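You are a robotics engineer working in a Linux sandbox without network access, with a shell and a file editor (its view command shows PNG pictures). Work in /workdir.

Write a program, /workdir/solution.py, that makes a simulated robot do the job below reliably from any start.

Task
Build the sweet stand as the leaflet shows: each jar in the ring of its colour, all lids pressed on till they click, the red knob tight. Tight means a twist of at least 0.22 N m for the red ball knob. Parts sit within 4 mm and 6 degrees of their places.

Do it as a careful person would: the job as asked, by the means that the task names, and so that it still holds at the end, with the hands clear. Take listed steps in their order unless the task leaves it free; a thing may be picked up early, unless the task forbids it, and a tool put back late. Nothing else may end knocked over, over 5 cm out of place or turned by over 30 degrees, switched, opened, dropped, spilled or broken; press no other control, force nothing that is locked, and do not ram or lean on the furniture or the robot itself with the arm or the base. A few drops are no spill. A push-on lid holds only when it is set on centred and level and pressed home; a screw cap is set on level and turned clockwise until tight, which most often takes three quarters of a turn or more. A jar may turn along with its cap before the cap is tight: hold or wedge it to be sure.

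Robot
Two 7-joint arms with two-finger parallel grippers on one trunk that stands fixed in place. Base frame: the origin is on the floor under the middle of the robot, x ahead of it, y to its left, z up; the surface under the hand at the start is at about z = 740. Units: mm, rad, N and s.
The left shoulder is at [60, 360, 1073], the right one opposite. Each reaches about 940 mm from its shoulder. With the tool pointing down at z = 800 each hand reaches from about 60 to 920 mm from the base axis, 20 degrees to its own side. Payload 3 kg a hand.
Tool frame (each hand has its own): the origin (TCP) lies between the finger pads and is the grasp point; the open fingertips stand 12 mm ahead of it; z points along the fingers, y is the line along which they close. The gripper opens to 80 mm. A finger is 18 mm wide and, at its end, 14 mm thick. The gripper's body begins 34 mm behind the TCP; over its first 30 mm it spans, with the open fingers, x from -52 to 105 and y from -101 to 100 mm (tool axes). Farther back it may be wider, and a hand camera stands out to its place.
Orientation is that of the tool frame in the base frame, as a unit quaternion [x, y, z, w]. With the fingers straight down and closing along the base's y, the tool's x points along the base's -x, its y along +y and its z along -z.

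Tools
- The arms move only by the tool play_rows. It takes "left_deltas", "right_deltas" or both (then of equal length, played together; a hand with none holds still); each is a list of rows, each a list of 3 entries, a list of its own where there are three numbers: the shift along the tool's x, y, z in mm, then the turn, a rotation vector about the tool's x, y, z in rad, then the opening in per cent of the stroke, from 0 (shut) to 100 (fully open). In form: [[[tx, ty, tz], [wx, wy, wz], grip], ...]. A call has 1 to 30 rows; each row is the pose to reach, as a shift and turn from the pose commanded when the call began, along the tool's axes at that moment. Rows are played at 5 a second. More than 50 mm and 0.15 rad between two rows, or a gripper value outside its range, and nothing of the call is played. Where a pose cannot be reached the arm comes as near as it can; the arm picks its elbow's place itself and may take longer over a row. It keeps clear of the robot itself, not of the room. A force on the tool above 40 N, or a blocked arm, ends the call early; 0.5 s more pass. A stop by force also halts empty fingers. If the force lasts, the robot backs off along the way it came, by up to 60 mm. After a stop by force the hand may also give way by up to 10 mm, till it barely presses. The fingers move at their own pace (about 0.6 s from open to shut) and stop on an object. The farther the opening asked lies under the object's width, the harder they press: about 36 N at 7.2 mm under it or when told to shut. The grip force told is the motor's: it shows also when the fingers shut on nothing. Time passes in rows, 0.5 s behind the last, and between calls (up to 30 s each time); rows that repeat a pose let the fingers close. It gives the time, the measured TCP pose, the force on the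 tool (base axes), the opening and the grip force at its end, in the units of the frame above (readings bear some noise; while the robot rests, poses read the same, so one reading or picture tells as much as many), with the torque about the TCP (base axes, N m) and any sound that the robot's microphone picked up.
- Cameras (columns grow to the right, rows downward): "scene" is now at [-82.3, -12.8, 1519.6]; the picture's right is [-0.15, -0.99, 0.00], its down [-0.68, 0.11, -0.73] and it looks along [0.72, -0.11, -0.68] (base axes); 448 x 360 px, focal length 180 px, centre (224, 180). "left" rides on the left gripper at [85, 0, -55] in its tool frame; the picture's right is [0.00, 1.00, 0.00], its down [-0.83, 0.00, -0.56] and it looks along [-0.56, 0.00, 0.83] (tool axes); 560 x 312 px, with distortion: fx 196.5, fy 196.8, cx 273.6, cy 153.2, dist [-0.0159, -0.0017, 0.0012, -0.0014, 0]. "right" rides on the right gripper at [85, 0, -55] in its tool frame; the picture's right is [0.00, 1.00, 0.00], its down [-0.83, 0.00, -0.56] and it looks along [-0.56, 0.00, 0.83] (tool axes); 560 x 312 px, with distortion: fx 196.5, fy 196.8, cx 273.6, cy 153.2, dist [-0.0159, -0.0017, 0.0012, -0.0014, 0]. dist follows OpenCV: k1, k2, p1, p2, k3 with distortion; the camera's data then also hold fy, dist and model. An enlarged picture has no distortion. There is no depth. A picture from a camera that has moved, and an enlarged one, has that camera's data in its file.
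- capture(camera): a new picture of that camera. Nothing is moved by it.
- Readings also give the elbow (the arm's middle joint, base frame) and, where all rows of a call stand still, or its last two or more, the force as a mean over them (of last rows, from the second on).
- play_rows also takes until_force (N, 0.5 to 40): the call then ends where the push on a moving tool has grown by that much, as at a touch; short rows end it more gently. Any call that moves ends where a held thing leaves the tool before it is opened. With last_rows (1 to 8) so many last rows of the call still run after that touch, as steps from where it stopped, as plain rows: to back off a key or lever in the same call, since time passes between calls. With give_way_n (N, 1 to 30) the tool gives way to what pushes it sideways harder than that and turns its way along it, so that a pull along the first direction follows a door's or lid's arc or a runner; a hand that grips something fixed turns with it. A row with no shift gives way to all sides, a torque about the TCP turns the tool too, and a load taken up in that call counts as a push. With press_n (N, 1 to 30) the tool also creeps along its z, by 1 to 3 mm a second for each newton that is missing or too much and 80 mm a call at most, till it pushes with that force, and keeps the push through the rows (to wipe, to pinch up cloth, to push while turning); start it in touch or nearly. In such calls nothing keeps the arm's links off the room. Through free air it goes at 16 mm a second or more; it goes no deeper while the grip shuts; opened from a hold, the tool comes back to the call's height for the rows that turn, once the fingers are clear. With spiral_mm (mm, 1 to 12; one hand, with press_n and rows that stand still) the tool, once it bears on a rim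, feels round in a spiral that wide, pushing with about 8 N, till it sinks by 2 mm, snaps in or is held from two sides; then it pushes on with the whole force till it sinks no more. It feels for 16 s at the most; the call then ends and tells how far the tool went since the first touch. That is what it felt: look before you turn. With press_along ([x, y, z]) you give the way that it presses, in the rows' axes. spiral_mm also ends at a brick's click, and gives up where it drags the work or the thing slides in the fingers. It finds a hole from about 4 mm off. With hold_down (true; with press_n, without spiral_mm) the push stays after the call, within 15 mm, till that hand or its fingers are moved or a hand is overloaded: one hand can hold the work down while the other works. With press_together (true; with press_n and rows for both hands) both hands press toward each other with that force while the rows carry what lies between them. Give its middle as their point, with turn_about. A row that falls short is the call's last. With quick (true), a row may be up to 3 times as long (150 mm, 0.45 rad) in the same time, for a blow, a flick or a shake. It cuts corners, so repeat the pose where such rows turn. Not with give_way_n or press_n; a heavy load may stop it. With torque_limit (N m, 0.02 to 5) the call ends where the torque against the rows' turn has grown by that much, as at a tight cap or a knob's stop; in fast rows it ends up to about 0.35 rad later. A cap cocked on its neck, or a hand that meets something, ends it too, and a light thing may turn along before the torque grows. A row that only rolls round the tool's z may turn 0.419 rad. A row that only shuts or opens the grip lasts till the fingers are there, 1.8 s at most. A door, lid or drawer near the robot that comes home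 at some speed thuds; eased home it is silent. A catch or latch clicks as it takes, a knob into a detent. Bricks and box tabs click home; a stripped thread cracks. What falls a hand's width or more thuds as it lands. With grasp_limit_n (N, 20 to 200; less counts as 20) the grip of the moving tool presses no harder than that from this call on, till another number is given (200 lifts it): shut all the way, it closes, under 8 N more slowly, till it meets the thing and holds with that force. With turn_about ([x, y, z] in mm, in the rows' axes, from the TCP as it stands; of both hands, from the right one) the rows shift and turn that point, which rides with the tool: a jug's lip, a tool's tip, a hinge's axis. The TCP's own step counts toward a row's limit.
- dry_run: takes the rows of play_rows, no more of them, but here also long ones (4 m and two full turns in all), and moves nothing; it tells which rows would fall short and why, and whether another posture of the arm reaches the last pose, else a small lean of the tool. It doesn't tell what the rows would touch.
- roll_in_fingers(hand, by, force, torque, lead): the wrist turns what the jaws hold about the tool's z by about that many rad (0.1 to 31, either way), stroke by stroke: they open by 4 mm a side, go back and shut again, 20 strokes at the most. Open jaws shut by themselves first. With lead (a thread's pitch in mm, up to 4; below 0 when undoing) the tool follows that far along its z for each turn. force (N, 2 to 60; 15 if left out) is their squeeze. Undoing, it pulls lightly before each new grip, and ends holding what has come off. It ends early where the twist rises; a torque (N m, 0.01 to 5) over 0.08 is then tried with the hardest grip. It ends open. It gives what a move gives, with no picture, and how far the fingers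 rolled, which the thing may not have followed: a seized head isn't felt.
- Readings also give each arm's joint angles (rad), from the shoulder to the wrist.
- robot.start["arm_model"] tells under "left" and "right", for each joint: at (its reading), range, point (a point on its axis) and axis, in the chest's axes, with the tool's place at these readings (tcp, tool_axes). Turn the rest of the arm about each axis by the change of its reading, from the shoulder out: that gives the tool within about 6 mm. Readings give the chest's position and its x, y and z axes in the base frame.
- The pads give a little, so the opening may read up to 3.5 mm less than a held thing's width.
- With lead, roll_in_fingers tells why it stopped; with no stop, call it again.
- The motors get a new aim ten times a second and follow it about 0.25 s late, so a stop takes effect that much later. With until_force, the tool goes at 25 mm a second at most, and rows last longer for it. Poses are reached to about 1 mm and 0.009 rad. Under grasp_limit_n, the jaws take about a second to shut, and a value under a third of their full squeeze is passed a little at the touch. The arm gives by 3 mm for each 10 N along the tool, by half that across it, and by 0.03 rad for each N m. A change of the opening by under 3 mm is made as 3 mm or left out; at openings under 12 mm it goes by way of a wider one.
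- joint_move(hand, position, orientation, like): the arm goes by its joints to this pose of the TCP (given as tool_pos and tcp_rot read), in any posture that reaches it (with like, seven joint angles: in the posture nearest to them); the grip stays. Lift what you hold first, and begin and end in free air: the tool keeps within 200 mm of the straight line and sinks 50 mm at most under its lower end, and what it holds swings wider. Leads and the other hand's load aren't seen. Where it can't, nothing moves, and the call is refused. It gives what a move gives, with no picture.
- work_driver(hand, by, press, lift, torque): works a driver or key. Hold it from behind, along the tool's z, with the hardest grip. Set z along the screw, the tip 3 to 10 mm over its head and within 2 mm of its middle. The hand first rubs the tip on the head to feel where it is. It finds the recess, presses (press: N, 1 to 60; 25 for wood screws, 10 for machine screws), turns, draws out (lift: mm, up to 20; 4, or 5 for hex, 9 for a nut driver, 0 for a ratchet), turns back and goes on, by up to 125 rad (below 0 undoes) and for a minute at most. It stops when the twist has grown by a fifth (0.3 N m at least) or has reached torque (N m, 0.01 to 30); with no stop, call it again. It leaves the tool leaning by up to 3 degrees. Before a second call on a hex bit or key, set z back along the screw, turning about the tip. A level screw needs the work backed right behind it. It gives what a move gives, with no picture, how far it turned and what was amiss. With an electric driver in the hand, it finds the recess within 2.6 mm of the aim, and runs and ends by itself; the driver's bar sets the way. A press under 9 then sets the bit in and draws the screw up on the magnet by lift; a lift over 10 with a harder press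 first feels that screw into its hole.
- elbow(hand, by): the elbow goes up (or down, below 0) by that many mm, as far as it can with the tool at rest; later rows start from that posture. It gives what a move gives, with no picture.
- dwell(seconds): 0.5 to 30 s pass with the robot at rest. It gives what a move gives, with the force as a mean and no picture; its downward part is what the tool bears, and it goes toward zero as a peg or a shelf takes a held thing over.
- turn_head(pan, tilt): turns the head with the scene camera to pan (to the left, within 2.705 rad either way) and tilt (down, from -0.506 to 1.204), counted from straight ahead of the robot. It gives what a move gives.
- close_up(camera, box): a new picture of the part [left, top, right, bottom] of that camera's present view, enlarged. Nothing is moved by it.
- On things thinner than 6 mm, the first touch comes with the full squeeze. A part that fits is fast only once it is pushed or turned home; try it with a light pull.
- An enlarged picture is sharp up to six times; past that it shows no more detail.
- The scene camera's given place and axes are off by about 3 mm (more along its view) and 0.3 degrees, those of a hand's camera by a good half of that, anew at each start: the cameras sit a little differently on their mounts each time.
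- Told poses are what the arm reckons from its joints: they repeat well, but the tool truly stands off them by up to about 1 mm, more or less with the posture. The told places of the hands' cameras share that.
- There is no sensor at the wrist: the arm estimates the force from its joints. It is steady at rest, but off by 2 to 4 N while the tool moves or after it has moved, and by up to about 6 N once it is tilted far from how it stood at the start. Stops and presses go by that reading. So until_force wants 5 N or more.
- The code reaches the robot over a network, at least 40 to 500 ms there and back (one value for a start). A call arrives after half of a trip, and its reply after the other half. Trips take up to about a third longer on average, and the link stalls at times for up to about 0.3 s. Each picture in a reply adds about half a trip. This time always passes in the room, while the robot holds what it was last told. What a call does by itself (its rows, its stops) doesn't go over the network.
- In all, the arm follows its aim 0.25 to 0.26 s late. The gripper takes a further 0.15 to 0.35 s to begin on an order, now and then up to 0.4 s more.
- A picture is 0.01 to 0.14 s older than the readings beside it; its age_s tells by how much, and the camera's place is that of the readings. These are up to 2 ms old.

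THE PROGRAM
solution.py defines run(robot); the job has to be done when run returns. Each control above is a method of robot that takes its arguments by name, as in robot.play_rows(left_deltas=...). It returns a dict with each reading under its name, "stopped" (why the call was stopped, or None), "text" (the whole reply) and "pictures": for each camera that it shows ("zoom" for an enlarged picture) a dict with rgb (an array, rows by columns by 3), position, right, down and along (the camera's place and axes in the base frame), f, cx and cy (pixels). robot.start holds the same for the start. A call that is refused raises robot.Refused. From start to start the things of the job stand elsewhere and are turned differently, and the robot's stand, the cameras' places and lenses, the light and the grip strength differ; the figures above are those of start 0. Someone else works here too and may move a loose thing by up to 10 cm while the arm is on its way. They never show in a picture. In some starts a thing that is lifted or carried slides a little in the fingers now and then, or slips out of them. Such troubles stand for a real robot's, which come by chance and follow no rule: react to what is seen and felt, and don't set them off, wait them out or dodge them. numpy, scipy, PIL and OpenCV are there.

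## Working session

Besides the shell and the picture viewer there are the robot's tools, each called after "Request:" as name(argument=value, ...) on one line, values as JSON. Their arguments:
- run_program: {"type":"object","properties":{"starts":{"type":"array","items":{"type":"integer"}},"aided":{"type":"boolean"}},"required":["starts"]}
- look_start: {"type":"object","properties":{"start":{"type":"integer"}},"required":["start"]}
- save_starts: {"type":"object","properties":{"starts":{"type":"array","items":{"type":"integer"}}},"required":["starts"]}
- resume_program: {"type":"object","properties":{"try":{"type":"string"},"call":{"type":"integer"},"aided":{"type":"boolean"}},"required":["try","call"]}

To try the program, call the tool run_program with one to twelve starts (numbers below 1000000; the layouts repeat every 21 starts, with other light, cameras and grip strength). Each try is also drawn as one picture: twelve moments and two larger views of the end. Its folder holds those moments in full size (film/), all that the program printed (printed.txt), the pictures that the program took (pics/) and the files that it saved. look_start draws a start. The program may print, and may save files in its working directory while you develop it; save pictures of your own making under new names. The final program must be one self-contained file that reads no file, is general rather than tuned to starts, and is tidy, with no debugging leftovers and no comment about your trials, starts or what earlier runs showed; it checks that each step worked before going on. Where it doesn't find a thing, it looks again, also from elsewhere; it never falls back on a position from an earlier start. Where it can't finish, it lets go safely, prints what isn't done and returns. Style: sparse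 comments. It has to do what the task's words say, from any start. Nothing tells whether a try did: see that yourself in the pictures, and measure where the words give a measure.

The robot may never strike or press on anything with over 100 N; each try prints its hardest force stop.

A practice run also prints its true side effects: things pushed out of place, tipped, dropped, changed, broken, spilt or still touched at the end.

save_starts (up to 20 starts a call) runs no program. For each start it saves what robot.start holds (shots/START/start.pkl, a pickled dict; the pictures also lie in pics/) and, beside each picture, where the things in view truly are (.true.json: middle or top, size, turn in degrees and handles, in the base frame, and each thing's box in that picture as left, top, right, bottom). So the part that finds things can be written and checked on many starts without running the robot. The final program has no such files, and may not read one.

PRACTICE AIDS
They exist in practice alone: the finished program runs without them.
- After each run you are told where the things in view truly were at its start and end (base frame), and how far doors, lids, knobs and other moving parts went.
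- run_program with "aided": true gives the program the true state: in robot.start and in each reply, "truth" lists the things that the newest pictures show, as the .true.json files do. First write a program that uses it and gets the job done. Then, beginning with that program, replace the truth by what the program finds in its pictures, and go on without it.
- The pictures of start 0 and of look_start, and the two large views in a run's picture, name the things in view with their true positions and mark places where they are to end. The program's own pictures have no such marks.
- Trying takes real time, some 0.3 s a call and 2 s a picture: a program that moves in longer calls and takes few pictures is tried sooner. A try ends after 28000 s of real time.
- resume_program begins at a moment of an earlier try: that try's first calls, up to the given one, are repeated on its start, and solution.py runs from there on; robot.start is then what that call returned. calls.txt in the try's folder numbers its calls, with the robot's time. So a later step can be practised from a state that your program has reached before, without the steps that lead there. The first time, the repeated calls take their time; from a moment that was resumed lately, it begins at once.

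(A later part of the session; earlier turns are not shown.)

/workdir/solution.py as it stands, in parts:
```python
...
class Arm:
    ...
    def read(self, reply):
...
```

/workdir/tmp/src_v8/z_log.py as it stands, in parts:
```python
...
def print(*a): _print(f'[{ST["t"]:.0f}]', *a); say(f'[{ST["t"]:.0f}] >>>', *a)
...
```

Request:
run_program(starts=[100,101,102,103,104,105,106,107,108,109,110,111])

```text
start 100: the program ran to its end; ended at 1051 s after 569 calls; force stops 0; side effects: none; picture: runs/034_start100/film.png
truly, at the start (base frame, mm): sweet stand base middle [732.0, -215.0, 874.0], turned -90.0 degrees; red sweet jar middle [724.0, 138.0, 781.0], turned 105.0 degrees; yellow sweet jar middle [611.0, 67.0, 781.0], turned 24.0 degrees; green sweet jar middle [824.0, -4.0, 781.0], turned 102.0 degrees; blue sweet jar middle [617.0, 218.0, 781.0], turned 10.0 degrees; orange sweet jar middle [609.0, -9.0, 781.0], turned 86.0 degrees; pink sweet jar middle [738.0, 54.0, 781.0], turned 157.0 degrees; purple sweet jar middle [614.0, 142.0, 781.0], turned -114.0 degrees; white sweet jar middle [727.0, 214.0, 781.0], turned 173.0 degrees; long spacer sleeve middle [837.0, 210.0, 806.0], turned -2.0 degrees; short spacer sleeve middle [801.0, 109.0, 774.0], turned 73.0 degrees; upper tier middle [777.0, -557.0, 764.0], turned -90.0 degrees; jar lid middle [545.0, -239.0, 754.0], turned 13.0 degrees; jar lid middle [675.0, -386.0, 758.0], turned 0.0 degrees; jar lid middle [755.0, -386.0, 758.0], turned 0.0 degrees; jar lid middle [823.0, -375.0, 758.0], turned 89.0 degrees
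truly, at the end (base frame, mm): sweet stand base middle [732.0, -215.0, 874.0], turned -90.0 degrees; red sweet jar middle [657.0, -215.0, 813.0], turned 51.0 degrees; yellow sweet jar middle [710.0, -287.0, 813.0], turned -1.0 degrees; green sweet jar middle [794.0, -259.0, 813.0], turned 178.0 degrees; blue sweet jar middle [794.0, -169.0, 813.0], turned -130.0 degrees; orange sweet jar middle [709.0, -143.0, 813.0], turned -13.0 degrees; pink sweet jar middle [705.0, -259.0, 943.0], turned -174.0 degrees; purple sweet jar middle [783.0, -214.0, 943.0], turned -134.0 degrees; white sweet jar middle [706.0, -170.0, 943.0], turned 79.0 degrees; long spacer sleeve middle [731.0, -216.0, 838.0], turned 8.0 degrees; short spacer sleeve middle [731.0, -215.0, 971.0], turned 31.0 degrees; upper tier middle [731.0, -215.0, 921.0], turned -89.0 degrees; jar lid middle [705.0, -259.0, 986.0], turned 26.0 degrees; jar lid middle [710.0, -287.0, 856.0], turned -35.0 degrees; jar lid middle [794.0, -259.0, 856.0], turned 114.0 degrees; jar lid middle [706.0, -170.0, 986.0], turned -20.0 degrees
The stand is built.

start 101: the program ran to its end; ended at 1143 s after 601 calls; force stops 0; side effects: none; picture: runs/034_start101/film.png
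truly, at the start (base frame, mm): sweet stand base middle [784.0, -207.0, 874.0], turned -89.0 degrees; red sweet jar middle [717.0, 146.0, 781.0], turned 110.0 degrees; yellow sweet jar middle [611.0, 65.0, 781.0], turned 29.0 degrees; green sweet jar middle [724.0, -6.0, 781.0], turned 15.0 degrees; blue sweet jar middle [705.0, 231.0, 781.0], turned -64.0 degrees; orange sweet jar middle [614.0, -11.0, 781.0], turned 91.0 degrees; pink sweet jar middle [721.0, 70.0, 781.0], turned -172.0 degrees; purple sweet jar middle [629.0, 184.0, 781.0], turned 94.0 degrees; white sweet jar middle [836.0, 141.0, 781.0], turned -58.0 degrees; long spacer sleeve middle [824.0, 227.0, 806.0], turned 3.0 degrees; short spacer sleeve middle [827.0, 42.0, 774.0], turned -117.0 degrees; upper tier middle [770.0, -559.0, 764.0], turned -93.0 degrees; jar lid middle [610.0, -195.0, 754.0], turned -5.0 degrees; jar lid middle [676.0, -384.0, 758.0], turned -3.0 degrees; jar lid middle [755.0, -387.0, 758.0], turned -3.0 degrees; jar lid middle [835.0, -412.0, 758.0], turned -33.0 degrees
truly, at the end (base frame, mm): sweet stand base middle [784.0, -207.0, 874.0], turned -89.0 degrees; red sweet jar middle [709.0, -208.0, 813.0], turned 70.0 degrees; yellow sweet jar middle [763.0, -280.0, 813.0], turned -1.0 degrees; green sweet jar middle [848.0, -251.0, 813.0], turned 31.0 degrees; blue sweet jar middle [846.0, -161.0, 813.0], turned 166.0 degrees; orange sweet jar middle [761.0, -135.0, 813.0], turned -14.0 degrees; pink sweet jar middle [760.0, -253.0, 943.0], turned -147.0 degrees; purple sweet jar middle [837.0, -207.0, 943.0], turned 24.0 degrees; white sweet jar middle [759.0, -163.0, 943.0], turned -168.0 degrees; long spacer sleeve middle [784.0, -207.0, 838.0], turned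 -68.0 degrees; short spacer sleeve middle [783.0, -207.0, 971.0], turned -119.0 degrees; upper tier middle [784.0, -207.0, 921.0], turned -89.0 degrees; jar lid middle [837.0, -207.0, 986.0], turned 0.0 degrees; jar lid middle [709.0, -208.0, 856.0], turned 3.0 degrees; jar lid middle [763.0, -280.0, 856.0], turned -7.0 degrees; jar lid middle [848.0, -251.0, 856.0], turned 8.0 degrees
The stand is built.

start 102: the program ran to its end; ended at 1236 s after 630 calls; force stops 0; side effects: none; picture: runs/034_start102/film.png
truly, at the start (base frame, mm): sweet stand base middle [758.0, -164.0, 874.0], turned -89.0 degrees; red sweet jar middle [715.0, 188.0, 781.0], turned 108.0 degrees; yellow sweet jar middle [605.0, 112.0, 781.0], turned 26.0 degrees; green sweet jar middle [715.0, 36.0, 781.0], turned 13.0 degrees; blue sweet jar middle [605.0, 264.0, 781.0], turned 12.0 degrees; orange sweet jar middle [550.0, -224.0, 777.0], turned -79.0 degrees; pink sweet jar middle [715.0, 112.0, 781.0], turned -175.0 degrees; purple sweet jar middle [605.0, 188.0, 781.0], turned -112.0 degrees; white sweet jar middle [715.0, 264.0, 781.0], turned 176.0 degrees; long spacer sleeve middle [825.0, 264.0, 806.0], turned 0.0 degrees; short spacer sleeve middle [810.0, 184.0, 774.0], turned 68.0 degrees; upper tier middle [760.0, -508.0, 764.0], turned -90.0 degrees; jar lid middle [577.0, -337.0, 758.0], turned 0.0 degrees; jar lid middle [657.0, -337.0, 758.0], turned 0.0 degrees; jar lid middle [737.0, -337.0, 758.0], turned 0.0 degrees; jar lid middle [817.0, -336.0, 758.0], turned 0.0 degrees
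truly, at the end (base frame, mm): sweet stand base middle [758.0, -164.0, 874.0], turned -89.0 degrees; red sweet jar middle [684.0, -166.0, 813.0], turned 53.0 degrees; yellow sweet jar middle [738.0, -236.0, 813.0], turned 1.0 degrees; green sweet jar middle [822.0, -206.0, 813.0], turned 23.0 degrees; blue sweet jar middle [819.0, -117.0, 813.0], turned -167.0 degrees; orange sweet jar middle [734.0, -92.0, 813.0], turned -158.0 degrees; pink sweet jar middle [732.0, -208.0, 943.0], turned -150.0 degrees; purple sweet jar middle [811.0, -162.0, 943.0], turned 178.0 degrees; white sweet jar middle [732.0, -120.0, 943.0], turned 65.0 degrees; long spacer sleeve middle [758.0, -164.0, 838.0], turned -48.0 degrees; short spacer sleeve middle [758.0, -163.0, 971.0], turned 27.0 degrees; upper tier middle [758.0, -163.0, 921.0], turned -89.0 degrees; jar lid middle [732.0, -208.0, 986.0], turned 30.0 degrees; jar lid middle [684.0, -166.0, 856.0], turned 0.0 degrees; jar lid middle [738.0, -236.0, 856.0], turned -9.0 degrees; jar lid middle [822.0, -206.0, 856.0], turned 31.0 degrees
setback: the lid is not where it was
The stand is built.

start 103: the program ran to its end; ended at 1214 s after 639 calls; force stops 0; side effects: none; picture: runs/034_start103/film.png
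truly, at the start (base frame, mm): sweet stand base middle [773.0, -209.0, 874.0], turned -92.0 degrees; red sweet jar middle [776.0, 137.0, 781.0], turned 102.0 degrees; yellow sweet jar middle [659.0, 72.0, 781.0], turned 20.0 degrees; green sweet jar middle [761.0, -14.0, 781.0], turned 7.0 degrees; blue sweet jar middle [674.0, 224.0, 781.0], turned 7.0 degrees; orange sweet jar middle [652.0, -3.0, 781.0], turned 83.0 degrees; pink sweet jar middle [769.0, 62.0, 781.0], turned 180.0 degrees; purple sweet jar middle [667.0, 148.0, 781.0], turned -118.0 degrees; white sweet jar middle [783.0, 213.0, 781.0], turned 170.0 degrees; long spacer sleeve middle [893.0, 202.0, 806.0], turned -6.0 degrees; short spacer sleeve middle [833.0, 20.0, 774.0], turned -92.0 degrees; upper tier middle [809.0, -575.0, 764.0], turned -91.0 degrees; jar lid middle [602.0, -305.0, 754.0], turned 91.0 degrees; jar lid middle [709.0, -402.0, 758.0], turned -1.0 degrees; jar lid middle [789.0, -403.0, 758.0], turned -1.0 degrees; jar lid middle [869.0, -405.0, 758.0], turned -1.0 degrees
truly, at the end (base frame, mm): sweet stand base middle [773.0, -209.0, 874.0], turned -92.0 degrees; red sweet jar middle [698.0, -206.0, 813.0], turned 67.0 degrees; yellow sweet jar middle [749.0, -281.0, 813.0], turned 0.0 degrees; green sweet jar middle [834.0, -255.0, 813.0], turned 16.0 degrees; blue sweet jar middle [837.0, -165.0, 813.0], turned -113.0 degrees; orange sweet jar middle [753.0, -135.0, 813.0], turned -22.0 degrees; pink sweet jar middle [746.0, -253.0, 943.0], turned -150.0 degrees; purple sweet jar middle [825.0, -209.0, 943.0], turned 132.0 degrees; white sweet jar middle [748.0, -162.0, 943.0], turned 69.0 degrees; long spacer sleeve middle [773.0, -209.0, 838.0], turned -45.0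 degrees; short spacer sleeve middle [773.0, -209.0, 971.0], turned -141.0 degrees; upper tier middle [772.0, -209.0, 921.0], turned -91.0 degrees; jar lid middle [746.0, -253.0, 986.0], turned 136.0 degrees; jar lid middle [837.0, -165.0, 856.0], turned -76.0 degrees; jar lid middle [749.0, -281.0, 856.0], turned -26.0 degrees; jar lid middle [834.0, -255.0, 856.0], turned 94.0 degrees
setback: the green jar is not where it was
The stand is built.

start 104: the program ran to its end; ended at 1300 s after 671 calls; force stops 0; side effects: none; picture: runs/034_start104/film.png
truly, at the start (base frame, mm): sweet stand base middle [786.0, -209.0, 874.0], turned -92.0 degrees; red sweet jar middle [783.0, 147.0, 781.0], turned 10.0 degrees; yellow sweet jar middle [656.0, 69.0, 781.0], turned 26.0 degrees; green sweet jar middle [766.0, -7.0, 781.0], turned 13.0 degrees; blue sweet jar middle [637.0, 174.0, 781.0], turned 76.0 degrees; orange sweet jar middle [656.0, -7.0, 781.0], turned 88.0 degrees; pink sweet jar middle [766.0, 69.0, 781.0], turned -175.0 degrees; purple sweet jar middle [870.0, 156.0, 781.0], turned -146.0 degrees; white sweet jar middle [767.0, 221.0, 781.0], turned 175.0 degrees; long spacer sleeve middle [876.0, 221.0, 806.0], turned 0.0 degrees; short spacer sleeve middle [696.0, 156.0, 774.0], turned 155.0 degrees; upper tier middle [822.0, -569.0, 764.0], turned -88.0 degrees; jar lid middle [634.0, -404.0, 758.0], turned 2.0 degrees; jar lid middle [621.0, -287.0, 754.0], turned 164.0 degrees; jar lid middle [798.0, -430.0, 758.0], turned 54.0 degrees; jar lid middle [880.0, -415.0, 758.0], turned 32.0 degrees
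truly, at the end (base frame, mm): sweet stand base middle [786.0, -209.0, 874.0], turned -92.0 degrees; red sweet jar middle [711.0, -207.0, 813.0], turned -40.0 degrees; yellow sweet jar middle [760.0, -280.0, 813.0], turned 1.0 degrees; green sweet jar middle [846.0, -256.0, 813.0], turned -18.0 degrees; blue sweet jar middle [848.0, -166.0, 813.0], turned -8.0 degrees; orange sweet jar middle [765.0, -136.0, 813.0], turned -41.0 degrees; pink sweet jar middle [758.0, -251.0, 943.0], turned -145.0 degrees; purple sweet jar middle [838.0, -210.0, 943.0], turned -166.0 degrees; white sweet jar middle [762.0, -163.0, 943.0], turned 69.0 degrees; long spacer sleeve middle [786.0, -209.0, 838.0], turned -47.0 degrees; short spacer sleeve middle [786.0, -209.0, 971.0], turned 120.0 degrees; upper tier middle [785.0, -208.0, 921.0], turned -92.0 degrees; jar lid middle [762.0, -163.0, 986.0], turned -23.0 degrees; jar lid middle [758.0, -251.0, 986.0], turned 179.0 degrees; jar lid middle [760.0, -280.0, 856.0], turned 105.0 degrees; jar lid middle [846.0, -256.0, 856.0], turned 125.0 degrees
setback: the white jar slipped out
The stand is built.

start 105: the program ran to its end; ended at 1179 s after 650 calls; force stops 0; side effects: none; picture: runs/034_start105/film.png
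truly, at the start (base frame, mm): sweet stand base middle [752.0, -142.0, 874.0], turned -90.0 degrees; red sweet jar middle [712.0, 181.0, 781.0], turned 108.0 degrees; yellow sweet jar middle [603.0, 104.0, 781.0], turned 27.0 degrees; green sweet jar middle [713.0, 29.0, 781.0], turned 13.0 degrees; blue sweet jar middle [601.0, 256.0, 781.0], turned 13.0 degrees; orange sweet jar middle [603.0, 28.0, 781.0], turned 89.0 degrees; pink sweet jar middle [713.0, 105.0, 781.0], turned -174.0 degrees; purple sweet jar middle [602.0, 180.0, 781.0], turned -112.0 degrees; white sweet jar middle [711.0, 257.0, 781.0], turned 176.0 degrees; long spacer sleeve middle [821.0, 258.0, 806.0], turned 0.0 degrees; short spacer sleeve middle [801.0, 138.0, 774.0], turned -143.0 degrees; upper tier middle [759.0, -513.0, 764.0], turned -90.0 degrees; jar lid middle [596.0, -193.0, 754.0], turned 94.0 degrees; jar lid middle [597.0, -339.0, 758.0], turned -96.0 degrees; jar lid middle [737.0, -342.0, 758.0], turned 0.0 degrees; jar lid middle [825.0, -385.0, 758.0], turned -86.0 degrees
truly, at the end (base frame, mm): sweet stand base middle [752.0, -142.0, 874.0], turned -90.0 degrees; red sweet jar middle [677.0, -141.0, 813.0], turned 53.0 degrees; yellow sweet jar middle [730.0, -214.0, 813.0], turned 1.0 degrees; green sweet jar middle [815.0, -186.0, 813.0], turned 4.0 degrees; blue sweet jar middle [814.0, -97.0, 813.0], turned -172.0 degrees; orange sweet jar middle [730.0, -69.0, 813.0], turned -16.0 degrees; pink sweet jar middle [727.0, -186.0, 943.0], turned -151.0 degrees; purple sweet jar middle [805.0, -142.0, 943.0], turned 174.0 degrees; white sweet jar middle [727.0, -97.0, 943.0], turned 72.0 degrees; long spacer sleeve middle [752.0, -142.0, 838.0], turned -43.0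 degrees; short spacer sleeve middle [753.0, -142.0, 971.0], turned -169.0 degrees; upper tier middle [752.0, -142.0, 921.0], turned -90.0 degrees; jar lid middle [730.0, -69.0, 856.0], turned 69.0 degrees; jar lid middle [805.0, -142.0, 986.0], turned -70.0 degrees; jar lid middle [730.0, -214.0, 856.0], turned -5.0 degrees; jar lid middle [815.0, -186.0, 856.0], turned -76.0 degrees
setback: the long sleeve slipped out
The stand is built.

start 106: the program ran to its end; ended at 1384 s after 653 calls; force stops 0; side effects: none; picture: runs/034_start106/film.png
truly, at the start (base frame, mm): sweet stand base middle [778.0, -209.0, 874.0], turned -93.0 degrees; red sweet jar middle [718.0, 141.0, 781.0], turned 105.0 degrees; yellow sweet jar middle [604.0, 70.0, 781.0], turned 24.0 degrees; green sweet jar middle [765.0, -11.0, 781.0], turned 89.0 degrees; blue sweet jar middle [611.0, 222.0, 781.0], turned 10.0 degrees; orange sweet jar middle [601.0, -6.0, 781.0], turned 86.0 degrees; pink sweet jar middle [714.0, 65.0, 781.0], turned -177.0 degrees; purple sweet jar middle [608.0, 146.0, 781.0], turned -115.0 degrees; white sweet jar middle [721.0, 217.0, 781.0], turned 173.0 degrees; long spacer sleeve middle [831.0, 212.0, 806.0], turned -3.0 degrees; short spacer sleeve middle [811.0, 116.0, 774.0], turned -52.0 degrees; upper tier middle [777.0, -557.0, 764.0], turned -90.0 degrees; jar lid middle [595.0, -386.0, 758.0], turned 0.0 degrees; jar lid middle [675.0, -386.0, 758.0], turned 0.0 degrees; jar lid middle [755.0, -386.0, 758.0], turned 0.0 degrees; jar lid middle [842.0, -397.0, 758.0], turned 54.0 degrees
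truly, at the end (base frame, mm): sweet stand base middle [778.0, -209.0, 874.0], turned -93.0 degrees; red sweet jar middle [703.0, -204.0, 813.0], turned 46.0 degrees; yellow sweet jar middle [751.0, -280.0, 813.0], turned 0.0 degrees; green sweet jar middle [838.0, -257.0, 813.0], turned 157.0 degrees; blue sweet jar middle [840.0, -167.0, 813.0], turned -177.0 degrees; orange sweet jar middle [758.0, -135.0, 813.0], turned -18.0 degrees; pink sweet jar middle [750.0, -251.0, 943.0], turned -158.0 degrees; purple sweet jar middle [830.0, -210.0, 943.0], turned -175.0 degrees; white sweet jar middle [755.0, -163.0, 943.0], turned 83.0 degrees; long spacer sleeve middle [777.0, -208.0, 838.0], turned -76.0 degrees; short spacer sleeve middle [777.0, -208.0, 971.0], turned -96.0 degrees; upper tier middle [778.0, -208.0, 921.0], turned -93.0 degrees; jar lid middle [750.0, -251.0, 986.0], turned 30.0 degrees; jar lid middle [751.0, -280.0, 856.0], turned -8.0 degrees; jar lid middle [838.0, -257.0, 856.0], turned 72.0 degrees; jar lid middle [755.0, -163.0, 986.0], turned 5.0 degrees
setback: the green jar is not where it was
setback: the upper tier slipped out
The stand is built.

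start 107: the program ran to its end; ended at 1168 s after 601 calls; force stops 0; side effects: none; picture: runs/034_start107/film.png
truly, at the start (base frame, mm): sweet stand base middle [723.0, -204.0, 874.0], turned -91.0 degrees; red sweet jar middle [820.0, 140.0, 781.0], turned 105.0 degrees; yellow sweet jar middle [611.0, 70.0, 781.0], turned 24.0 degrees; green sweet jar middle [719.0, -9.0, 781.0], turned 11.0 degrees; blue sweet jar middle [616.0, 222.0, 781.0], turned 11.0 degrees; orange sweet jar middle [609.0, -6.0, 781.0], turned 87.0 degrees; pink sweet jar middle [693.0, 119.0, 781.0], turned -174.0 degrees; purple sweet jar middle [614.0, 146.0, 781.0], turned -114.0 degrees; white sweet jar middle [726.0, 219.0, 781.0], turned 174.0 degrees; long spacer sleeve middle [836.0, 216.0, 806.0], turned -2.0 degrees; short spacer sleeve middle [789.0, 66.0, 774.0], turned -152.0 degrees; upper tier middle [774.0, -569.0, 764.0], turned -94.0 degrees; jar lid middle [561.0, -131.0, 754.0], turned 91.0 degrees; jar lid middle [643.0, -387.0, 758.0], turned -113.0 degrees; jar lid middle [764.0, -397.0, 758.0], turned -4.0 degrees; jar lid middle [844.0, -402.0, 758.0], turned -4.0 degrees
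truly, at the end (base frame, mm): sweet stand base middle [723.0, -204.0, 874.0], turned -91.0 degrees; red sweet jar middle [647.0, -201.0, 813.0], turned -36.0 degrees; yellow sweet jar middle [697.0, -276.0, 813.0], turned -1.0 degrees; green sweet jar middle [784.0, -250.0, 813.0], turned 98.0 degrees; blue sweet jar middle [786.0, -161.0, 813.0], turned -139.0 degrees; orange sweet jar middle [701.0, -131.0, 813.0], turned -18.0 degrees; pink sweet jar middle [696.0, -248.0, 943.0], turned -149.0 degrees; purple sweet jar middle [774.0, -205.0, 943.0], turned -9.0 degrees; white sweet jar middle [697.0, -159.0, 943.0], turned 80.0 degrees; long spacer sleeve middle [722.0, -204.0, 838.0], turned 8.0 degrees; short spacer sleeve middle [722.0, -204.0, 971.0], turned -166.0 degrees; upper tier middle [722.0, -204.0, 921.0], turned -92.0 degrees; jar lid middle [697.0, -159.0, 986.0], turned 51.0 degrees; jar lid middle [701.0, -131.0, 856.0], turned -68.0 degrees; jar lid middle [697.0, -276.0, 856.0], turned 56.0 degrees; jar lid middle [784.0, -250.0, 856.0], turned -4.0 degrees
setback: the green jar is not where it was
The stand is built.

start 108: the program ran to its end; ended at 1199 s after 621 calls; force stops 0; side effects: none; picture: runs/034_start108/film.png
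truly, at the start (base frame, mm): sweet stand base middle [750.0, -199.0, 874.0], turned -95.0 degrees; red sweet jar middle [726.0, 152.0, 781.0], turned 104.0 degrees; yellow sweet jar middle [611.0, 83.0, 781.0], turned 23.0 degrees; green sweet jar middle [717.0, 0.0, 781.0], turned 9.0 degrees; blue sweet jar middle [620.0, 235.0, 781.0], turned 9.0 degrees; orange sweet jar middle [607.0, 7.0, 781.0], turned 85.0 degrees; pink sweet jar middle [721.0, 76.0, 781.0], turned -178.0 degrees; purple sweet jar middle [616.0, 159.0, 781.0], turned -116.0 degrees; white sweet jar middle [730.0, 228.0, 781.0], turned 172.0 degrees; long spacer sleeve middle [840.0, 221.0, 806.0], turned -3.0 degrees; short spacer sleeve middle [797.0, 178.0, 774.0], turned -121.0 degrees; upper tier middle [779.0, -559.0, 764.0], turned -89.0 degrees; jar lid middle [555.0, -249.0, 754.0], turned 142.0 degrees; jar lid middle [673.0, -390.0, 758.0], turned 1.0 degrees; jar lid middle [750.0, -413.0, 758.0], turned -83.0 degrees; jar lid middle [833.0, -387.0, 758.0], turned 1.0 degrees
truly, at the end (base frame, mm): sweet stand base middle [750.0, -199.0, 874.0], turned -95.0 degrees; red sweet jar middle [676.0, -192.0, 813.0], turned 49.0 degrees; yellow sweet jar middle [722.0, -269.0, 813.0], turned -2.0 degrees; green sweet jar middle [809.0, -249.0, 813.0], turned -22.0 degrees; blue sweet jar middle [816.0, -160.0, 813.0], turned -131.0 degrees; orange sweet jar middle [735.0, -125.0, 813.0], turned -30.0 degrees; pink sweet jar middle [722.0, -241.0, 943.0], turned -158.0 degrees; purple sweet jar middle [802.0, -204.0, 943.0], turned -87.0 degrees; white sweet jar middle [730.0, -152.0, 943.0], turned 62.0 degrees; long spacer sleeve middle [751.0, -199.0, 838.0], turned 12.0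 degrees; short spacer sleeve middle [750.0, -199.0, 971.0], turned -157.0 degrees; upper tier middle [751.0, -199.0, 921.0], turned -95.0 degrees; jar lid middle [722.0, -241.0, 986.0], turned 152.0 degrees; jar lid middle [816.0, -160.0, 856.0], turned -98.0 degrees; jar lid middle [722.0, -269.0, 856.0], turned -28.0 degrees; jar lid middle [809.0, -249.0, 856.0], turned 21.0 degrees
setback: the knob is not where it was
The stand is built.

start 109: the program ran to its end; ended at 1177 s after 650 calls; force stops 0; side effects: none; picture: runs/034_start109/film.png
truly, at the start (base frame, mm): sweet stand base middle [767.0, -153.0, 874.0], turned -90.0 degrees; red sweet jar middle [730.0, 197.0, 781.0], turned 109.0 degrees; yellow sweet jar middle [623.0, 118.0, 781.0], turned 28.0 degrees; green sweet jar middle [827.0, 188.0, 781.0], turned 58.0 degrees; blue sweet jar middle [618.0, 270.0, 781.0], turned 14.0 degrees; orange sweet jar middle [625.0, 42.0, 781.0], turned 90.0 degrees; pink sweet jar middle [746.0, 63.0, 781.0], turned -73.0 degrees; purple sweet jar middle [620.0, 194.0, 781.0], turned -111.0 degrees; white sweet jar middle [728.0, 273.0, 781.0], turned 177.0 degrees; long spacer sleeve middle [838.0, 277.0, 806.0], turned 2.0 degrees; short spacer sleeve middle [843.0, 125.0, 774.0], turned 2.0 degrees; upper tier middle [771.0, -507.0, 764.0], turned -88.0 degrees; jar lid middle [583.0, -343.0, 758.0], turned 2.0 degrees; jar lid middle [663.0, -340.0, 758.0], turned 2.0 degrees; jar lid middle [743.0, -337.0, 758.0], turned 2.0 degrees; jar lid middle [823.0, -334.0, 758.0], turned 2.0 degrees
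truly, at the end (base frame, mm): sweet stand base middle [767.0, -153.0, 874.0], turned -90.0 degrees; red sweet jar middle [691.0, -153.0, 813.0], turned 59.0 degrees; yellow sweet jar middle [745.0, -225.0, 813.0], turned 8.0 degrees; green sweet jar middle [830.0, -197.0, 813.0], turned 81.0 degrees; blue sweet jar middle [830.0, -108.0, 813.0], turned -111.0 degrees; orange sweet jar middle [745.0, -80.0, 813.0], turned -14.0 degrees; pink sweet jar middle [742.0, -196.0, 943.0], turned -1.0 degrees; purple sweet jar middle [821.0, -153.0, 943.0], turned 174.0 degrees; white sweet jar middle [743.0, -108.0, 943.0], turned 73.0 degrees; long spacer sleeve middle [768.0, -153.0, 838.0], turned -52.0 degrees; short spacer sleeve middle [768.0, -153.0, 971.0], turned -27.0 degrees; upper tier middle [768.0, -152.0, 921.0], turned -90.0 degrees; jar lid middle [742.0, -196.0, 986.0], turned 62.0 degrees; jar lid middle [830.0, -108.0, 856.0], turned -43.0 degrees; jar lid middle [745.0, -225.0, 856.0], turned -8.0 degrees; jar lid middle [830.0, -197.0, 856.0], turned 37.0 degrees
setback: the green jar slipped out
The stand is built.

start 110: the program ran to its end; ended at 1119 s after 601 calls; force stops 0; side effects: none; picture: runs/034_start110/film.png
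truly, at the start (base frame, mm): sweet stand base middle [732.0, -143.0, 874.0], turned -92.0 degrees; red sweet jar middle [689.0, 259.0, 781.0], turned 29.0 degrees; yellow sweet jar middle [605.0, 112.0, 781.0], turned 26.0 degrees; green sweet jar middle [715.0, 36.0, 781.0], turned 13.0 degrees; blue sweet jar middle [605.0, 264.0, 781.0], turned 12.0 degrees; orange sweet jar middle [605.0, 36.0, 781.0], turned 89.0 degrees; pink sweet jar middle [686.0, 161.0, 781.0], turned 12.0 degrees; purple sweet jar middle [605.0, 188.0, 781.0], turned -112.0 degrees; white sweet jar middle [792.0, 201.0, 781.0], turned 5.0 degrees; long spacer sleeve middle [825.0, 264.0, 806.0], turned 0.0 degrees; short spacer sleeve middle [787.0, 130.0, 774.0], turned 97.0 degrees; upper tier middle [760.0, -510.0, 764.0], turned -89.0 degrees; jar lid middle [574.0, -195.0, 754.0], turned -94.0 degrees; jar lid middle [600.0, -347.0, 758.0], turned 99.0 degrees; jar lid middle [734.0, -340.0, 758.0], turned 1.0 degrees; jar lid middle [814.0, -338.0, 758.0], turned 1.0 degrees
truly, at the end (base frame, mm): sweet stand base middle [732.0, -143.0, 874.0], turned -92.0 degrees; red sweet jar middle [657.0, -140.0, 813.0], turned -6.0 degrees; yellow sweet jar middle [707.0, -214.0, 813.0], turned -9.0 degrees; green sweet jar middle [793.0, -190.0, 813.0], turned -22.0 degrees; blue sweet jar middle [796.0, -101.0, 813.0], turned -123.0 degrees; orange sweet jar middle [712.0, -69.0, 813.0], turned -21.0 degrees; pink sweet jar middle [705.0, -187.0, 943.0], turned 21.0 degrees; purple sweet jar middle [784.0, -145.0, 943.0], turned -107.0 degrees; white sweet jar middle [708.0, -98.0, 943.0], turned -110.0 degrees; long spacer sleeve middle [732.0, -142.0, 838.0], turned -63.0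 degrees; short spacer sleeve middle [731.0, -143.0, 971.0], turned 79.0 degrees; upper tier middle [731.0, -143.0, 921.0], turned -92.0 degrees; jar lid middle [784.0, -145.0, 986.0], turned 46.0 degrees; jar lid middle [708.0, -98.0, 986.0], turned 49.0 degrees; jar lid middle [707.0, -214.0, 856.0], turned -24.0 degrees; jar lid middle [793.0, -190.0, 856.0], turned 16.0 degrees
The stand is built.

start 111: the program ran to its end; ended at 1222 s after 628 calls; force stops 0; side effects: none; picture: runs/034_start111/film.png
truly, at the start (base frame, mm): sweet stand base middle [751.0, -199.0, 874.0], turned -88.0 degrees; red sweet jar middle [718.0, 157.0, 781.0], turned 108.0 degrees; yellow sweet jar middle [609.0, 79.0, 781.0], turned 27.0 degrees; green sweet jar middle [720.0, 5.0, 781.0], turned 14.0 degrees; blue sweet jar middle [607.0, 231.0, 781.0], turned 13.0 degrees; orange sweet jar middle [610.0, 3.0, 781.0], turned 89.0 degrees; pink sweet jar middle [719.0, 81.0, 781.0], turned -174.0 degrees; purple sweet jar middle [608.0, 155.0, 781.0], turned -111.0 degrees; white sweet jar middle [717.0, 233.0, 781.0], turned 176.0 degrees; long spacer sleeve middle [827.0, 234.0, 806.0], turned 1.0 degrees; short spacer sleeve middle [844.0, 150.0, 774.0], turned -40.0 degrees; upper tier middle [789.0, -559.0, 764.0], turned -84.0 degrees; jar lid middle [584.0, -247.0, 754.0], turned 35.0 degrees; jar lid middle [670.0, -400.0, 758.0], turned 6.0 degrees; jar lid middle [750.0, -391.0, 758.0], turned 6.0 degrees; jar lid middle [829.0, -383.0, 758.0], turned 6.0 degrees
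truly, at the end (base frame, mm): sweet stand base middle [752.0, -199.0, 874.0], turned -88.0 degrees; red sweet jar middle [677.0, -202.0, 813.0], turned 56.0 degrees; yellow sweet jar middle [731.0, -272.0, 813.0], turned 7.0 degrees; green sweet jar middle [816.0, -241.0, 813.0], turned -16.0 degrees; blue sweet jar middle [813.0, -152.0, 813.0], turned -127.0 degrees; orange sweet jar middle [726.0, -127.0, 813.0], turned -11.0 degrees; pink sweet jar middle [728.0, -245.0, 943.0], turned -143.0 degrees; purple sweet jar middle [804.0, -197.0, 943.0], turned 178.0 degrees; white sweet jar middle [724.0, -155.0, 943.0], turned 76.0 degrees; long spacer sleeve middle [751.0, -198.0, 838.0], turned -48.0 degrees; short spacer sleeve middle [752.0, -199.0, 971.0], turned -65.0 degrees; upper tier middle [751.0, -199.0, 921.0], turned -88.0 degrees; jar lid middle [728.0, -245.0, 986.0], turned 54.0 degrees; jar lid middle [726.0, -127.0, 856.0], turned 71.0 degrees; jar lid middle [731.0, -272.0, 856.0], turned -15.0 degrees; jar lid middle [816.0, -241.0, 856.0], turned 36.0 degrees
setback: the red jar slipped out
The stand is built.
```

```bash
cd /workdir; cmp solution.py tmp/solution_v8.py && echo same; ls runs/034_start100 runs/034_start100/film; cat > tmp/chk.py <<'E'
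import numpy as np,sys
# start: base x y turn | red yellow green blue orange pink purple white (x y) | long short tier (x y) | tier turn
D='''100 732 -215 -90 657 -215 710 -287 794 -259 794 -169 709 -143 705 -259 783 -214 706 -170 731 -216 731 -215 731 -215 -89
101 784 -207 -89 709 -208 763 -280 848 -251 846 -161 761 -135 760 -253 837 -207 759 -163 784 -207 783 -207 784 -207 -89
102 758 -164 -89 684 -166 738 -236 822 -206 819 -117 734 -92 732 -208 811 -162 732 -120 758 -164 758 -163 758 -163 -89
103 773 -209 -92 698 -206 749 -281 834 -255 837 -165 753 -135 746 -253 825 -209 748 -162 773 -209 773 -209 772 -209 -91
104 786 -209 -92 711 -207 760 -280 846 -256 848 -166 765 -136 758 -251 838 -210 762 -163 786 -209 786 -209 785 -208 -92
105 752 -142 -90 677 -141 730 -214 815 -186 814 -97 730 -69 727 -186 805 -142 727 -97 752 -142 753 -142 752 -142 -90
106 778 -209 -93 703 -204 751 -280 838 -257 840 -167 758 -135 750 -251 830 -210 755 -163 777 -208 777 -208 778 -208 -93
107 723 -204 -91 647 -201 697 -276 784 -250 786 -161 701 -131 696 -248 774 -205 697 -159 722 -204 722 -204 722 -204 -92
108 750 -199 -95 676 -192 722 -269 809 -249 816 -160 735 -125 722 -241 802 -204 730 -152 751 -199 750 -199 751 -199 -95
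109 767 -153 -90 691 -153 745 -225 830 -197 830 -108 745 -80 742 -196 821 -153 743 -108 768 -153 768 -153 768 -152 -90
110 732 -143 -92 657 -140 707 -214 793 -190 796 -101 712 -69 705 -187 784 -145 708 -98 732 -142 731 -143 731 -143 -92
111 752 -199 -88 677 -202 731 -272 816 -241 813 -152 726 -127 728 -245 804 -197 724 -155 751 -198 752 -199 751 -199 -88'''
if not sys.stdin.isatty(): D=sys.stdin.read().strip() or D
for l in D.split('\n'):
    v=np.array(l.split(),float); b=v[1]+1j*v[2]; P=v[4:-1:2]+1j*v[5:-1:2]
    want=b+np.array([76]*5+[52]*3+[0]*3)*np.exp(1j*np.radians(np.array([180,-108,-36,36,108,-120,0,120,0,0,0])+v[3]+90))
    print(int(v[0]),'worst offset %.1f mm'%abs(P-want).max(),'tier turn',v[-1]-v[3])
E
python3 tmp/chk.py </dev/null; python3 - <<'E'
import cv2,glob,numpy as np
ims=[]
for s in range(100,112):
    im=cv2.imread(sorted(glob.glob(f'/workdir/runs/034_start{s}/film/*.png'))[-1]); print(im.shape,end=' ')
    h,w=im.shape[:2]; im=cv2.resize(im[int(.3*h):int(.72*h),int(.25*w):int(.75*w)],(420,284),interpolation=cv2.INTER_CUBIC)
    cv2.putText(im,str(s),(4,18),0,.6,(0,255,255),2); ims.append(im)
cv2.imwrite('/workdir/tmp/ends.png',np.vstack([np.hstack(ims[i:i+3]) for i in range(0,12,3)]))
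E
```

```text
same
runs/034_start100:
calls.txt
film
film.png
pics
printed.txt
solution.py

runs/034_start100/film:
00_0s.png
01_48s.png
02_83s.png
03_121s.png
04_172s.png
05_241s.png
06_300s.png
07_415s.png
08_573s.png
09_770s.png
10_933s.png
11_1051s.png
100 worst offset 1.5 mm tier turn 1.0
101 worst offset 1.9 mm tier turn 0.0
102 worst offset 2.4 mm tier turn 0.0
103 worst offset 2.1 mm tier turn 1.0
104 worst offset 2.1 mm tier turn 0.0
105 worst offset 1.7 mm tier turn 0.0
106 worst offset 1.8 mm tier turn 0.0
107 worst offset 1.7 mm tier turn -1.0
108 worst offset 2.1 mm tier turn 0.0
109 worst offset 2.3 mm tier turn 0.0
110 worst offset 1.3 mm tier turn 0.0
111 worst offset 1.4 mm tier turn 0.0
(400, 640, 3) (400, 640, 3) (400, 640, 3) (400, 640, 3) (400, 640, 3) (400, 640, 3) (400, 640, 3) (400, 640, 3) (400, 640, 3) (400, 640, 3) (400, 640, 3) (400, 640, 3) 
```

View /workdir/tmp/ends.png

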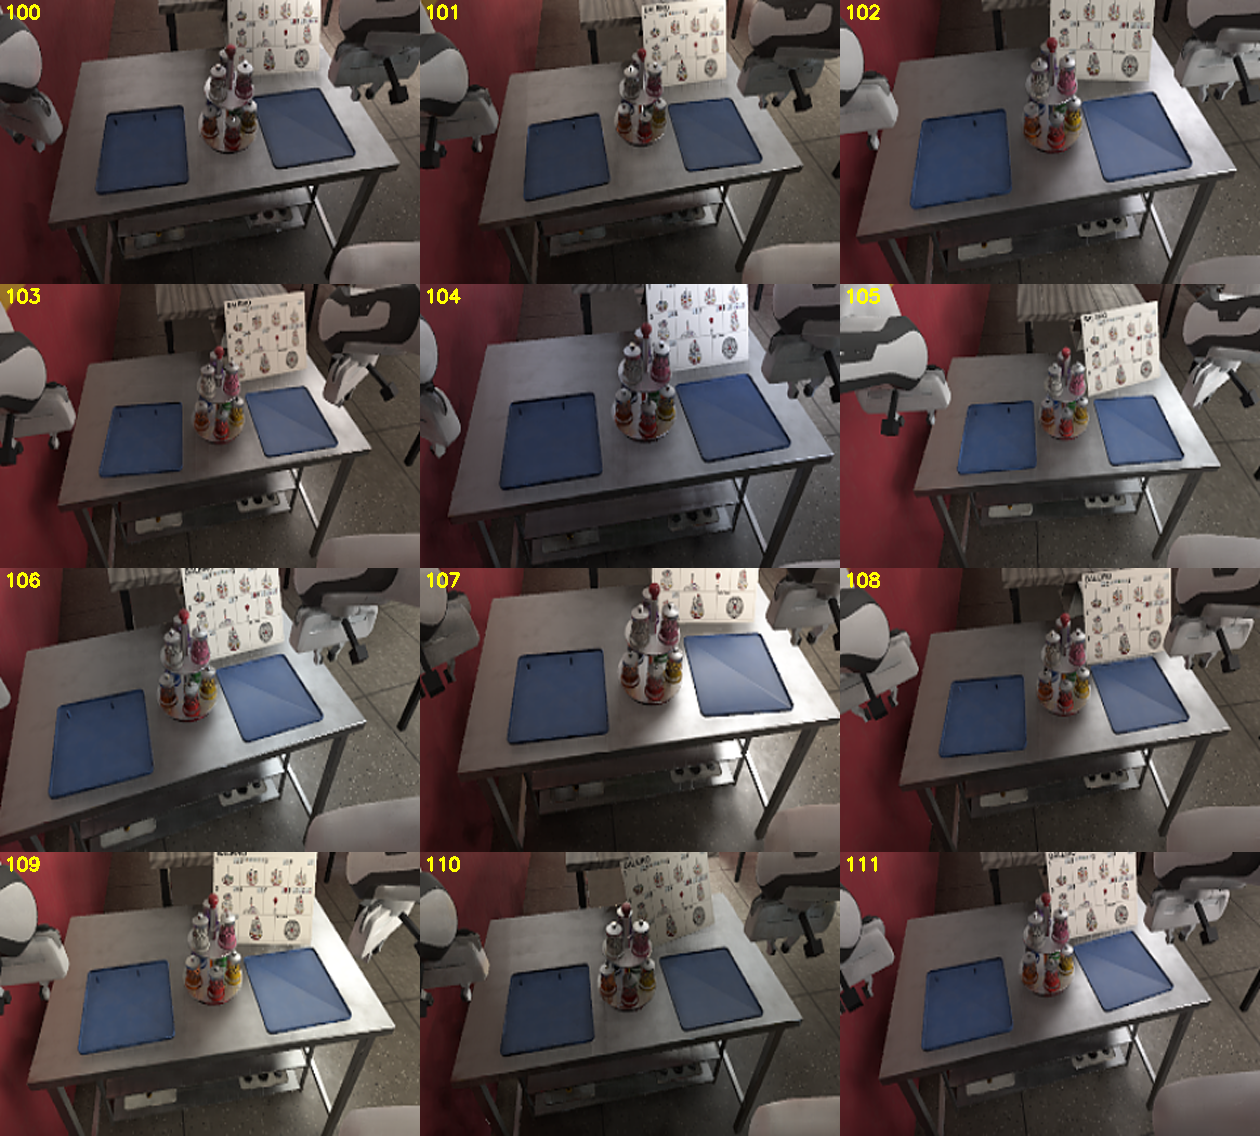

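```bash
cd /workdir && cmp solution.py tmp/solution_v8.py && echo same && wc -l solution.py && python3 -m py_compile solution.py && echo compiles && grep -nE "open\(|pickle|truth|imwrite|np\.save|\.load\(" solution.py; cat tmp/chk.py; ls
```

```text
same
1729 solution.py
compiles
import numpy as np,sys
# start: base x y turn | red yellow green blue orange pink purple white (x y) | long short tier (x y) | tier turn
D='''100 732 -215 -90 657 -215 710 -287 794 -259 794 -169 709 -143 705 -259 783 -214 706 -170 731 -216 731 -215 731 -215 -89
101 784 -207 -89 709 -208 763 -280 848 -251 846 -161 761 -135 760 -253 837 -207 759 -163 784 -207 783 -207 784 -207 -89
102 758 -164 -89 684 -166 738 -236 822 -206 819 -117 734 -92 732 -208 811 -162 732 -120 758 -164 758 -163 758 -163 -89
103 773 -209 -92 698 -206 749 -281 834 -255 837 -165 753 -135 746 -253 825 -209 748 -162 773 -209 773 -209 772 -209 -91
104 786 -209 -92 711 -207 760 -280 846 -256 848 -166 765 -136 758 -251 838 -210 762 -163 786 -209 786 -209 785 -208 -92
105 752 -142 -90 677 -141 730 -214 815 -186 814 -97 730 -69 727 -186 805 -142 727 -97 752 -142 753 -142 752 -142 -90
106 778 -209 -93 703 -204 751 -280 838 -257 840 -167 758 -135 750 -251 830 -210 755 -163 777 -208 777 -208 778 -208 -93
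107 723 -204 -91 647 -201 697 -276 784 -250 786 -161 701 -131 696 -248 774 -205 697 -159 722 -204 722 -204 722 -204 -92
108 750 -199 -95 676 -192 722 -269 809 -249 816 -160 735 -125 722 -241 802 -204 730 -152 751 -199 750 -199 751 -199 -95
109 767 -153 -90 691 -153 745 -225 830 -197 830 -108 745 -80 742 -196 821 -153 743 -108 768 -153 768 -153 768 -152 -90
110 732 -143 -92 657 -140 707 -214 793 -190 796 -101 712 -69 705 -187 784 -145 708 -98 732 -142 731 -143 731 -143 -92
111 752 -199 -88 677 -202 731 -272 816 -241 813 -152 726 -127 728 -245 804 -197 724 -155 751 -198 752 -199 751 -199 -88'''
if not sys.stdin.isatty(): D=sys.stdin.read().strip() or D
for l in D.split('\n'):
    v=np.array(l.split(),float); b=v[1]+1j*v[2]; P=v[4:-1:2]+1j*v[5:-1:2]
    want=b+np.array([76]*5+[52]*3+[0]*3)*np.exp(1j*np.radians(np.array([180,-108,-36,36,108,-120,0,120,0,0,0])+v[3]+90))
    print(int(v[0]),'worst offset %.1f mm'%abs(P-want).max(),'tier turn',v[-1]-v[3])
__pycache__
build.sh
exp1.py
exp2.py
exp3.py
kin.py
lib0.py
pics
runs
shots
solution.py
src
start0
tmp
```

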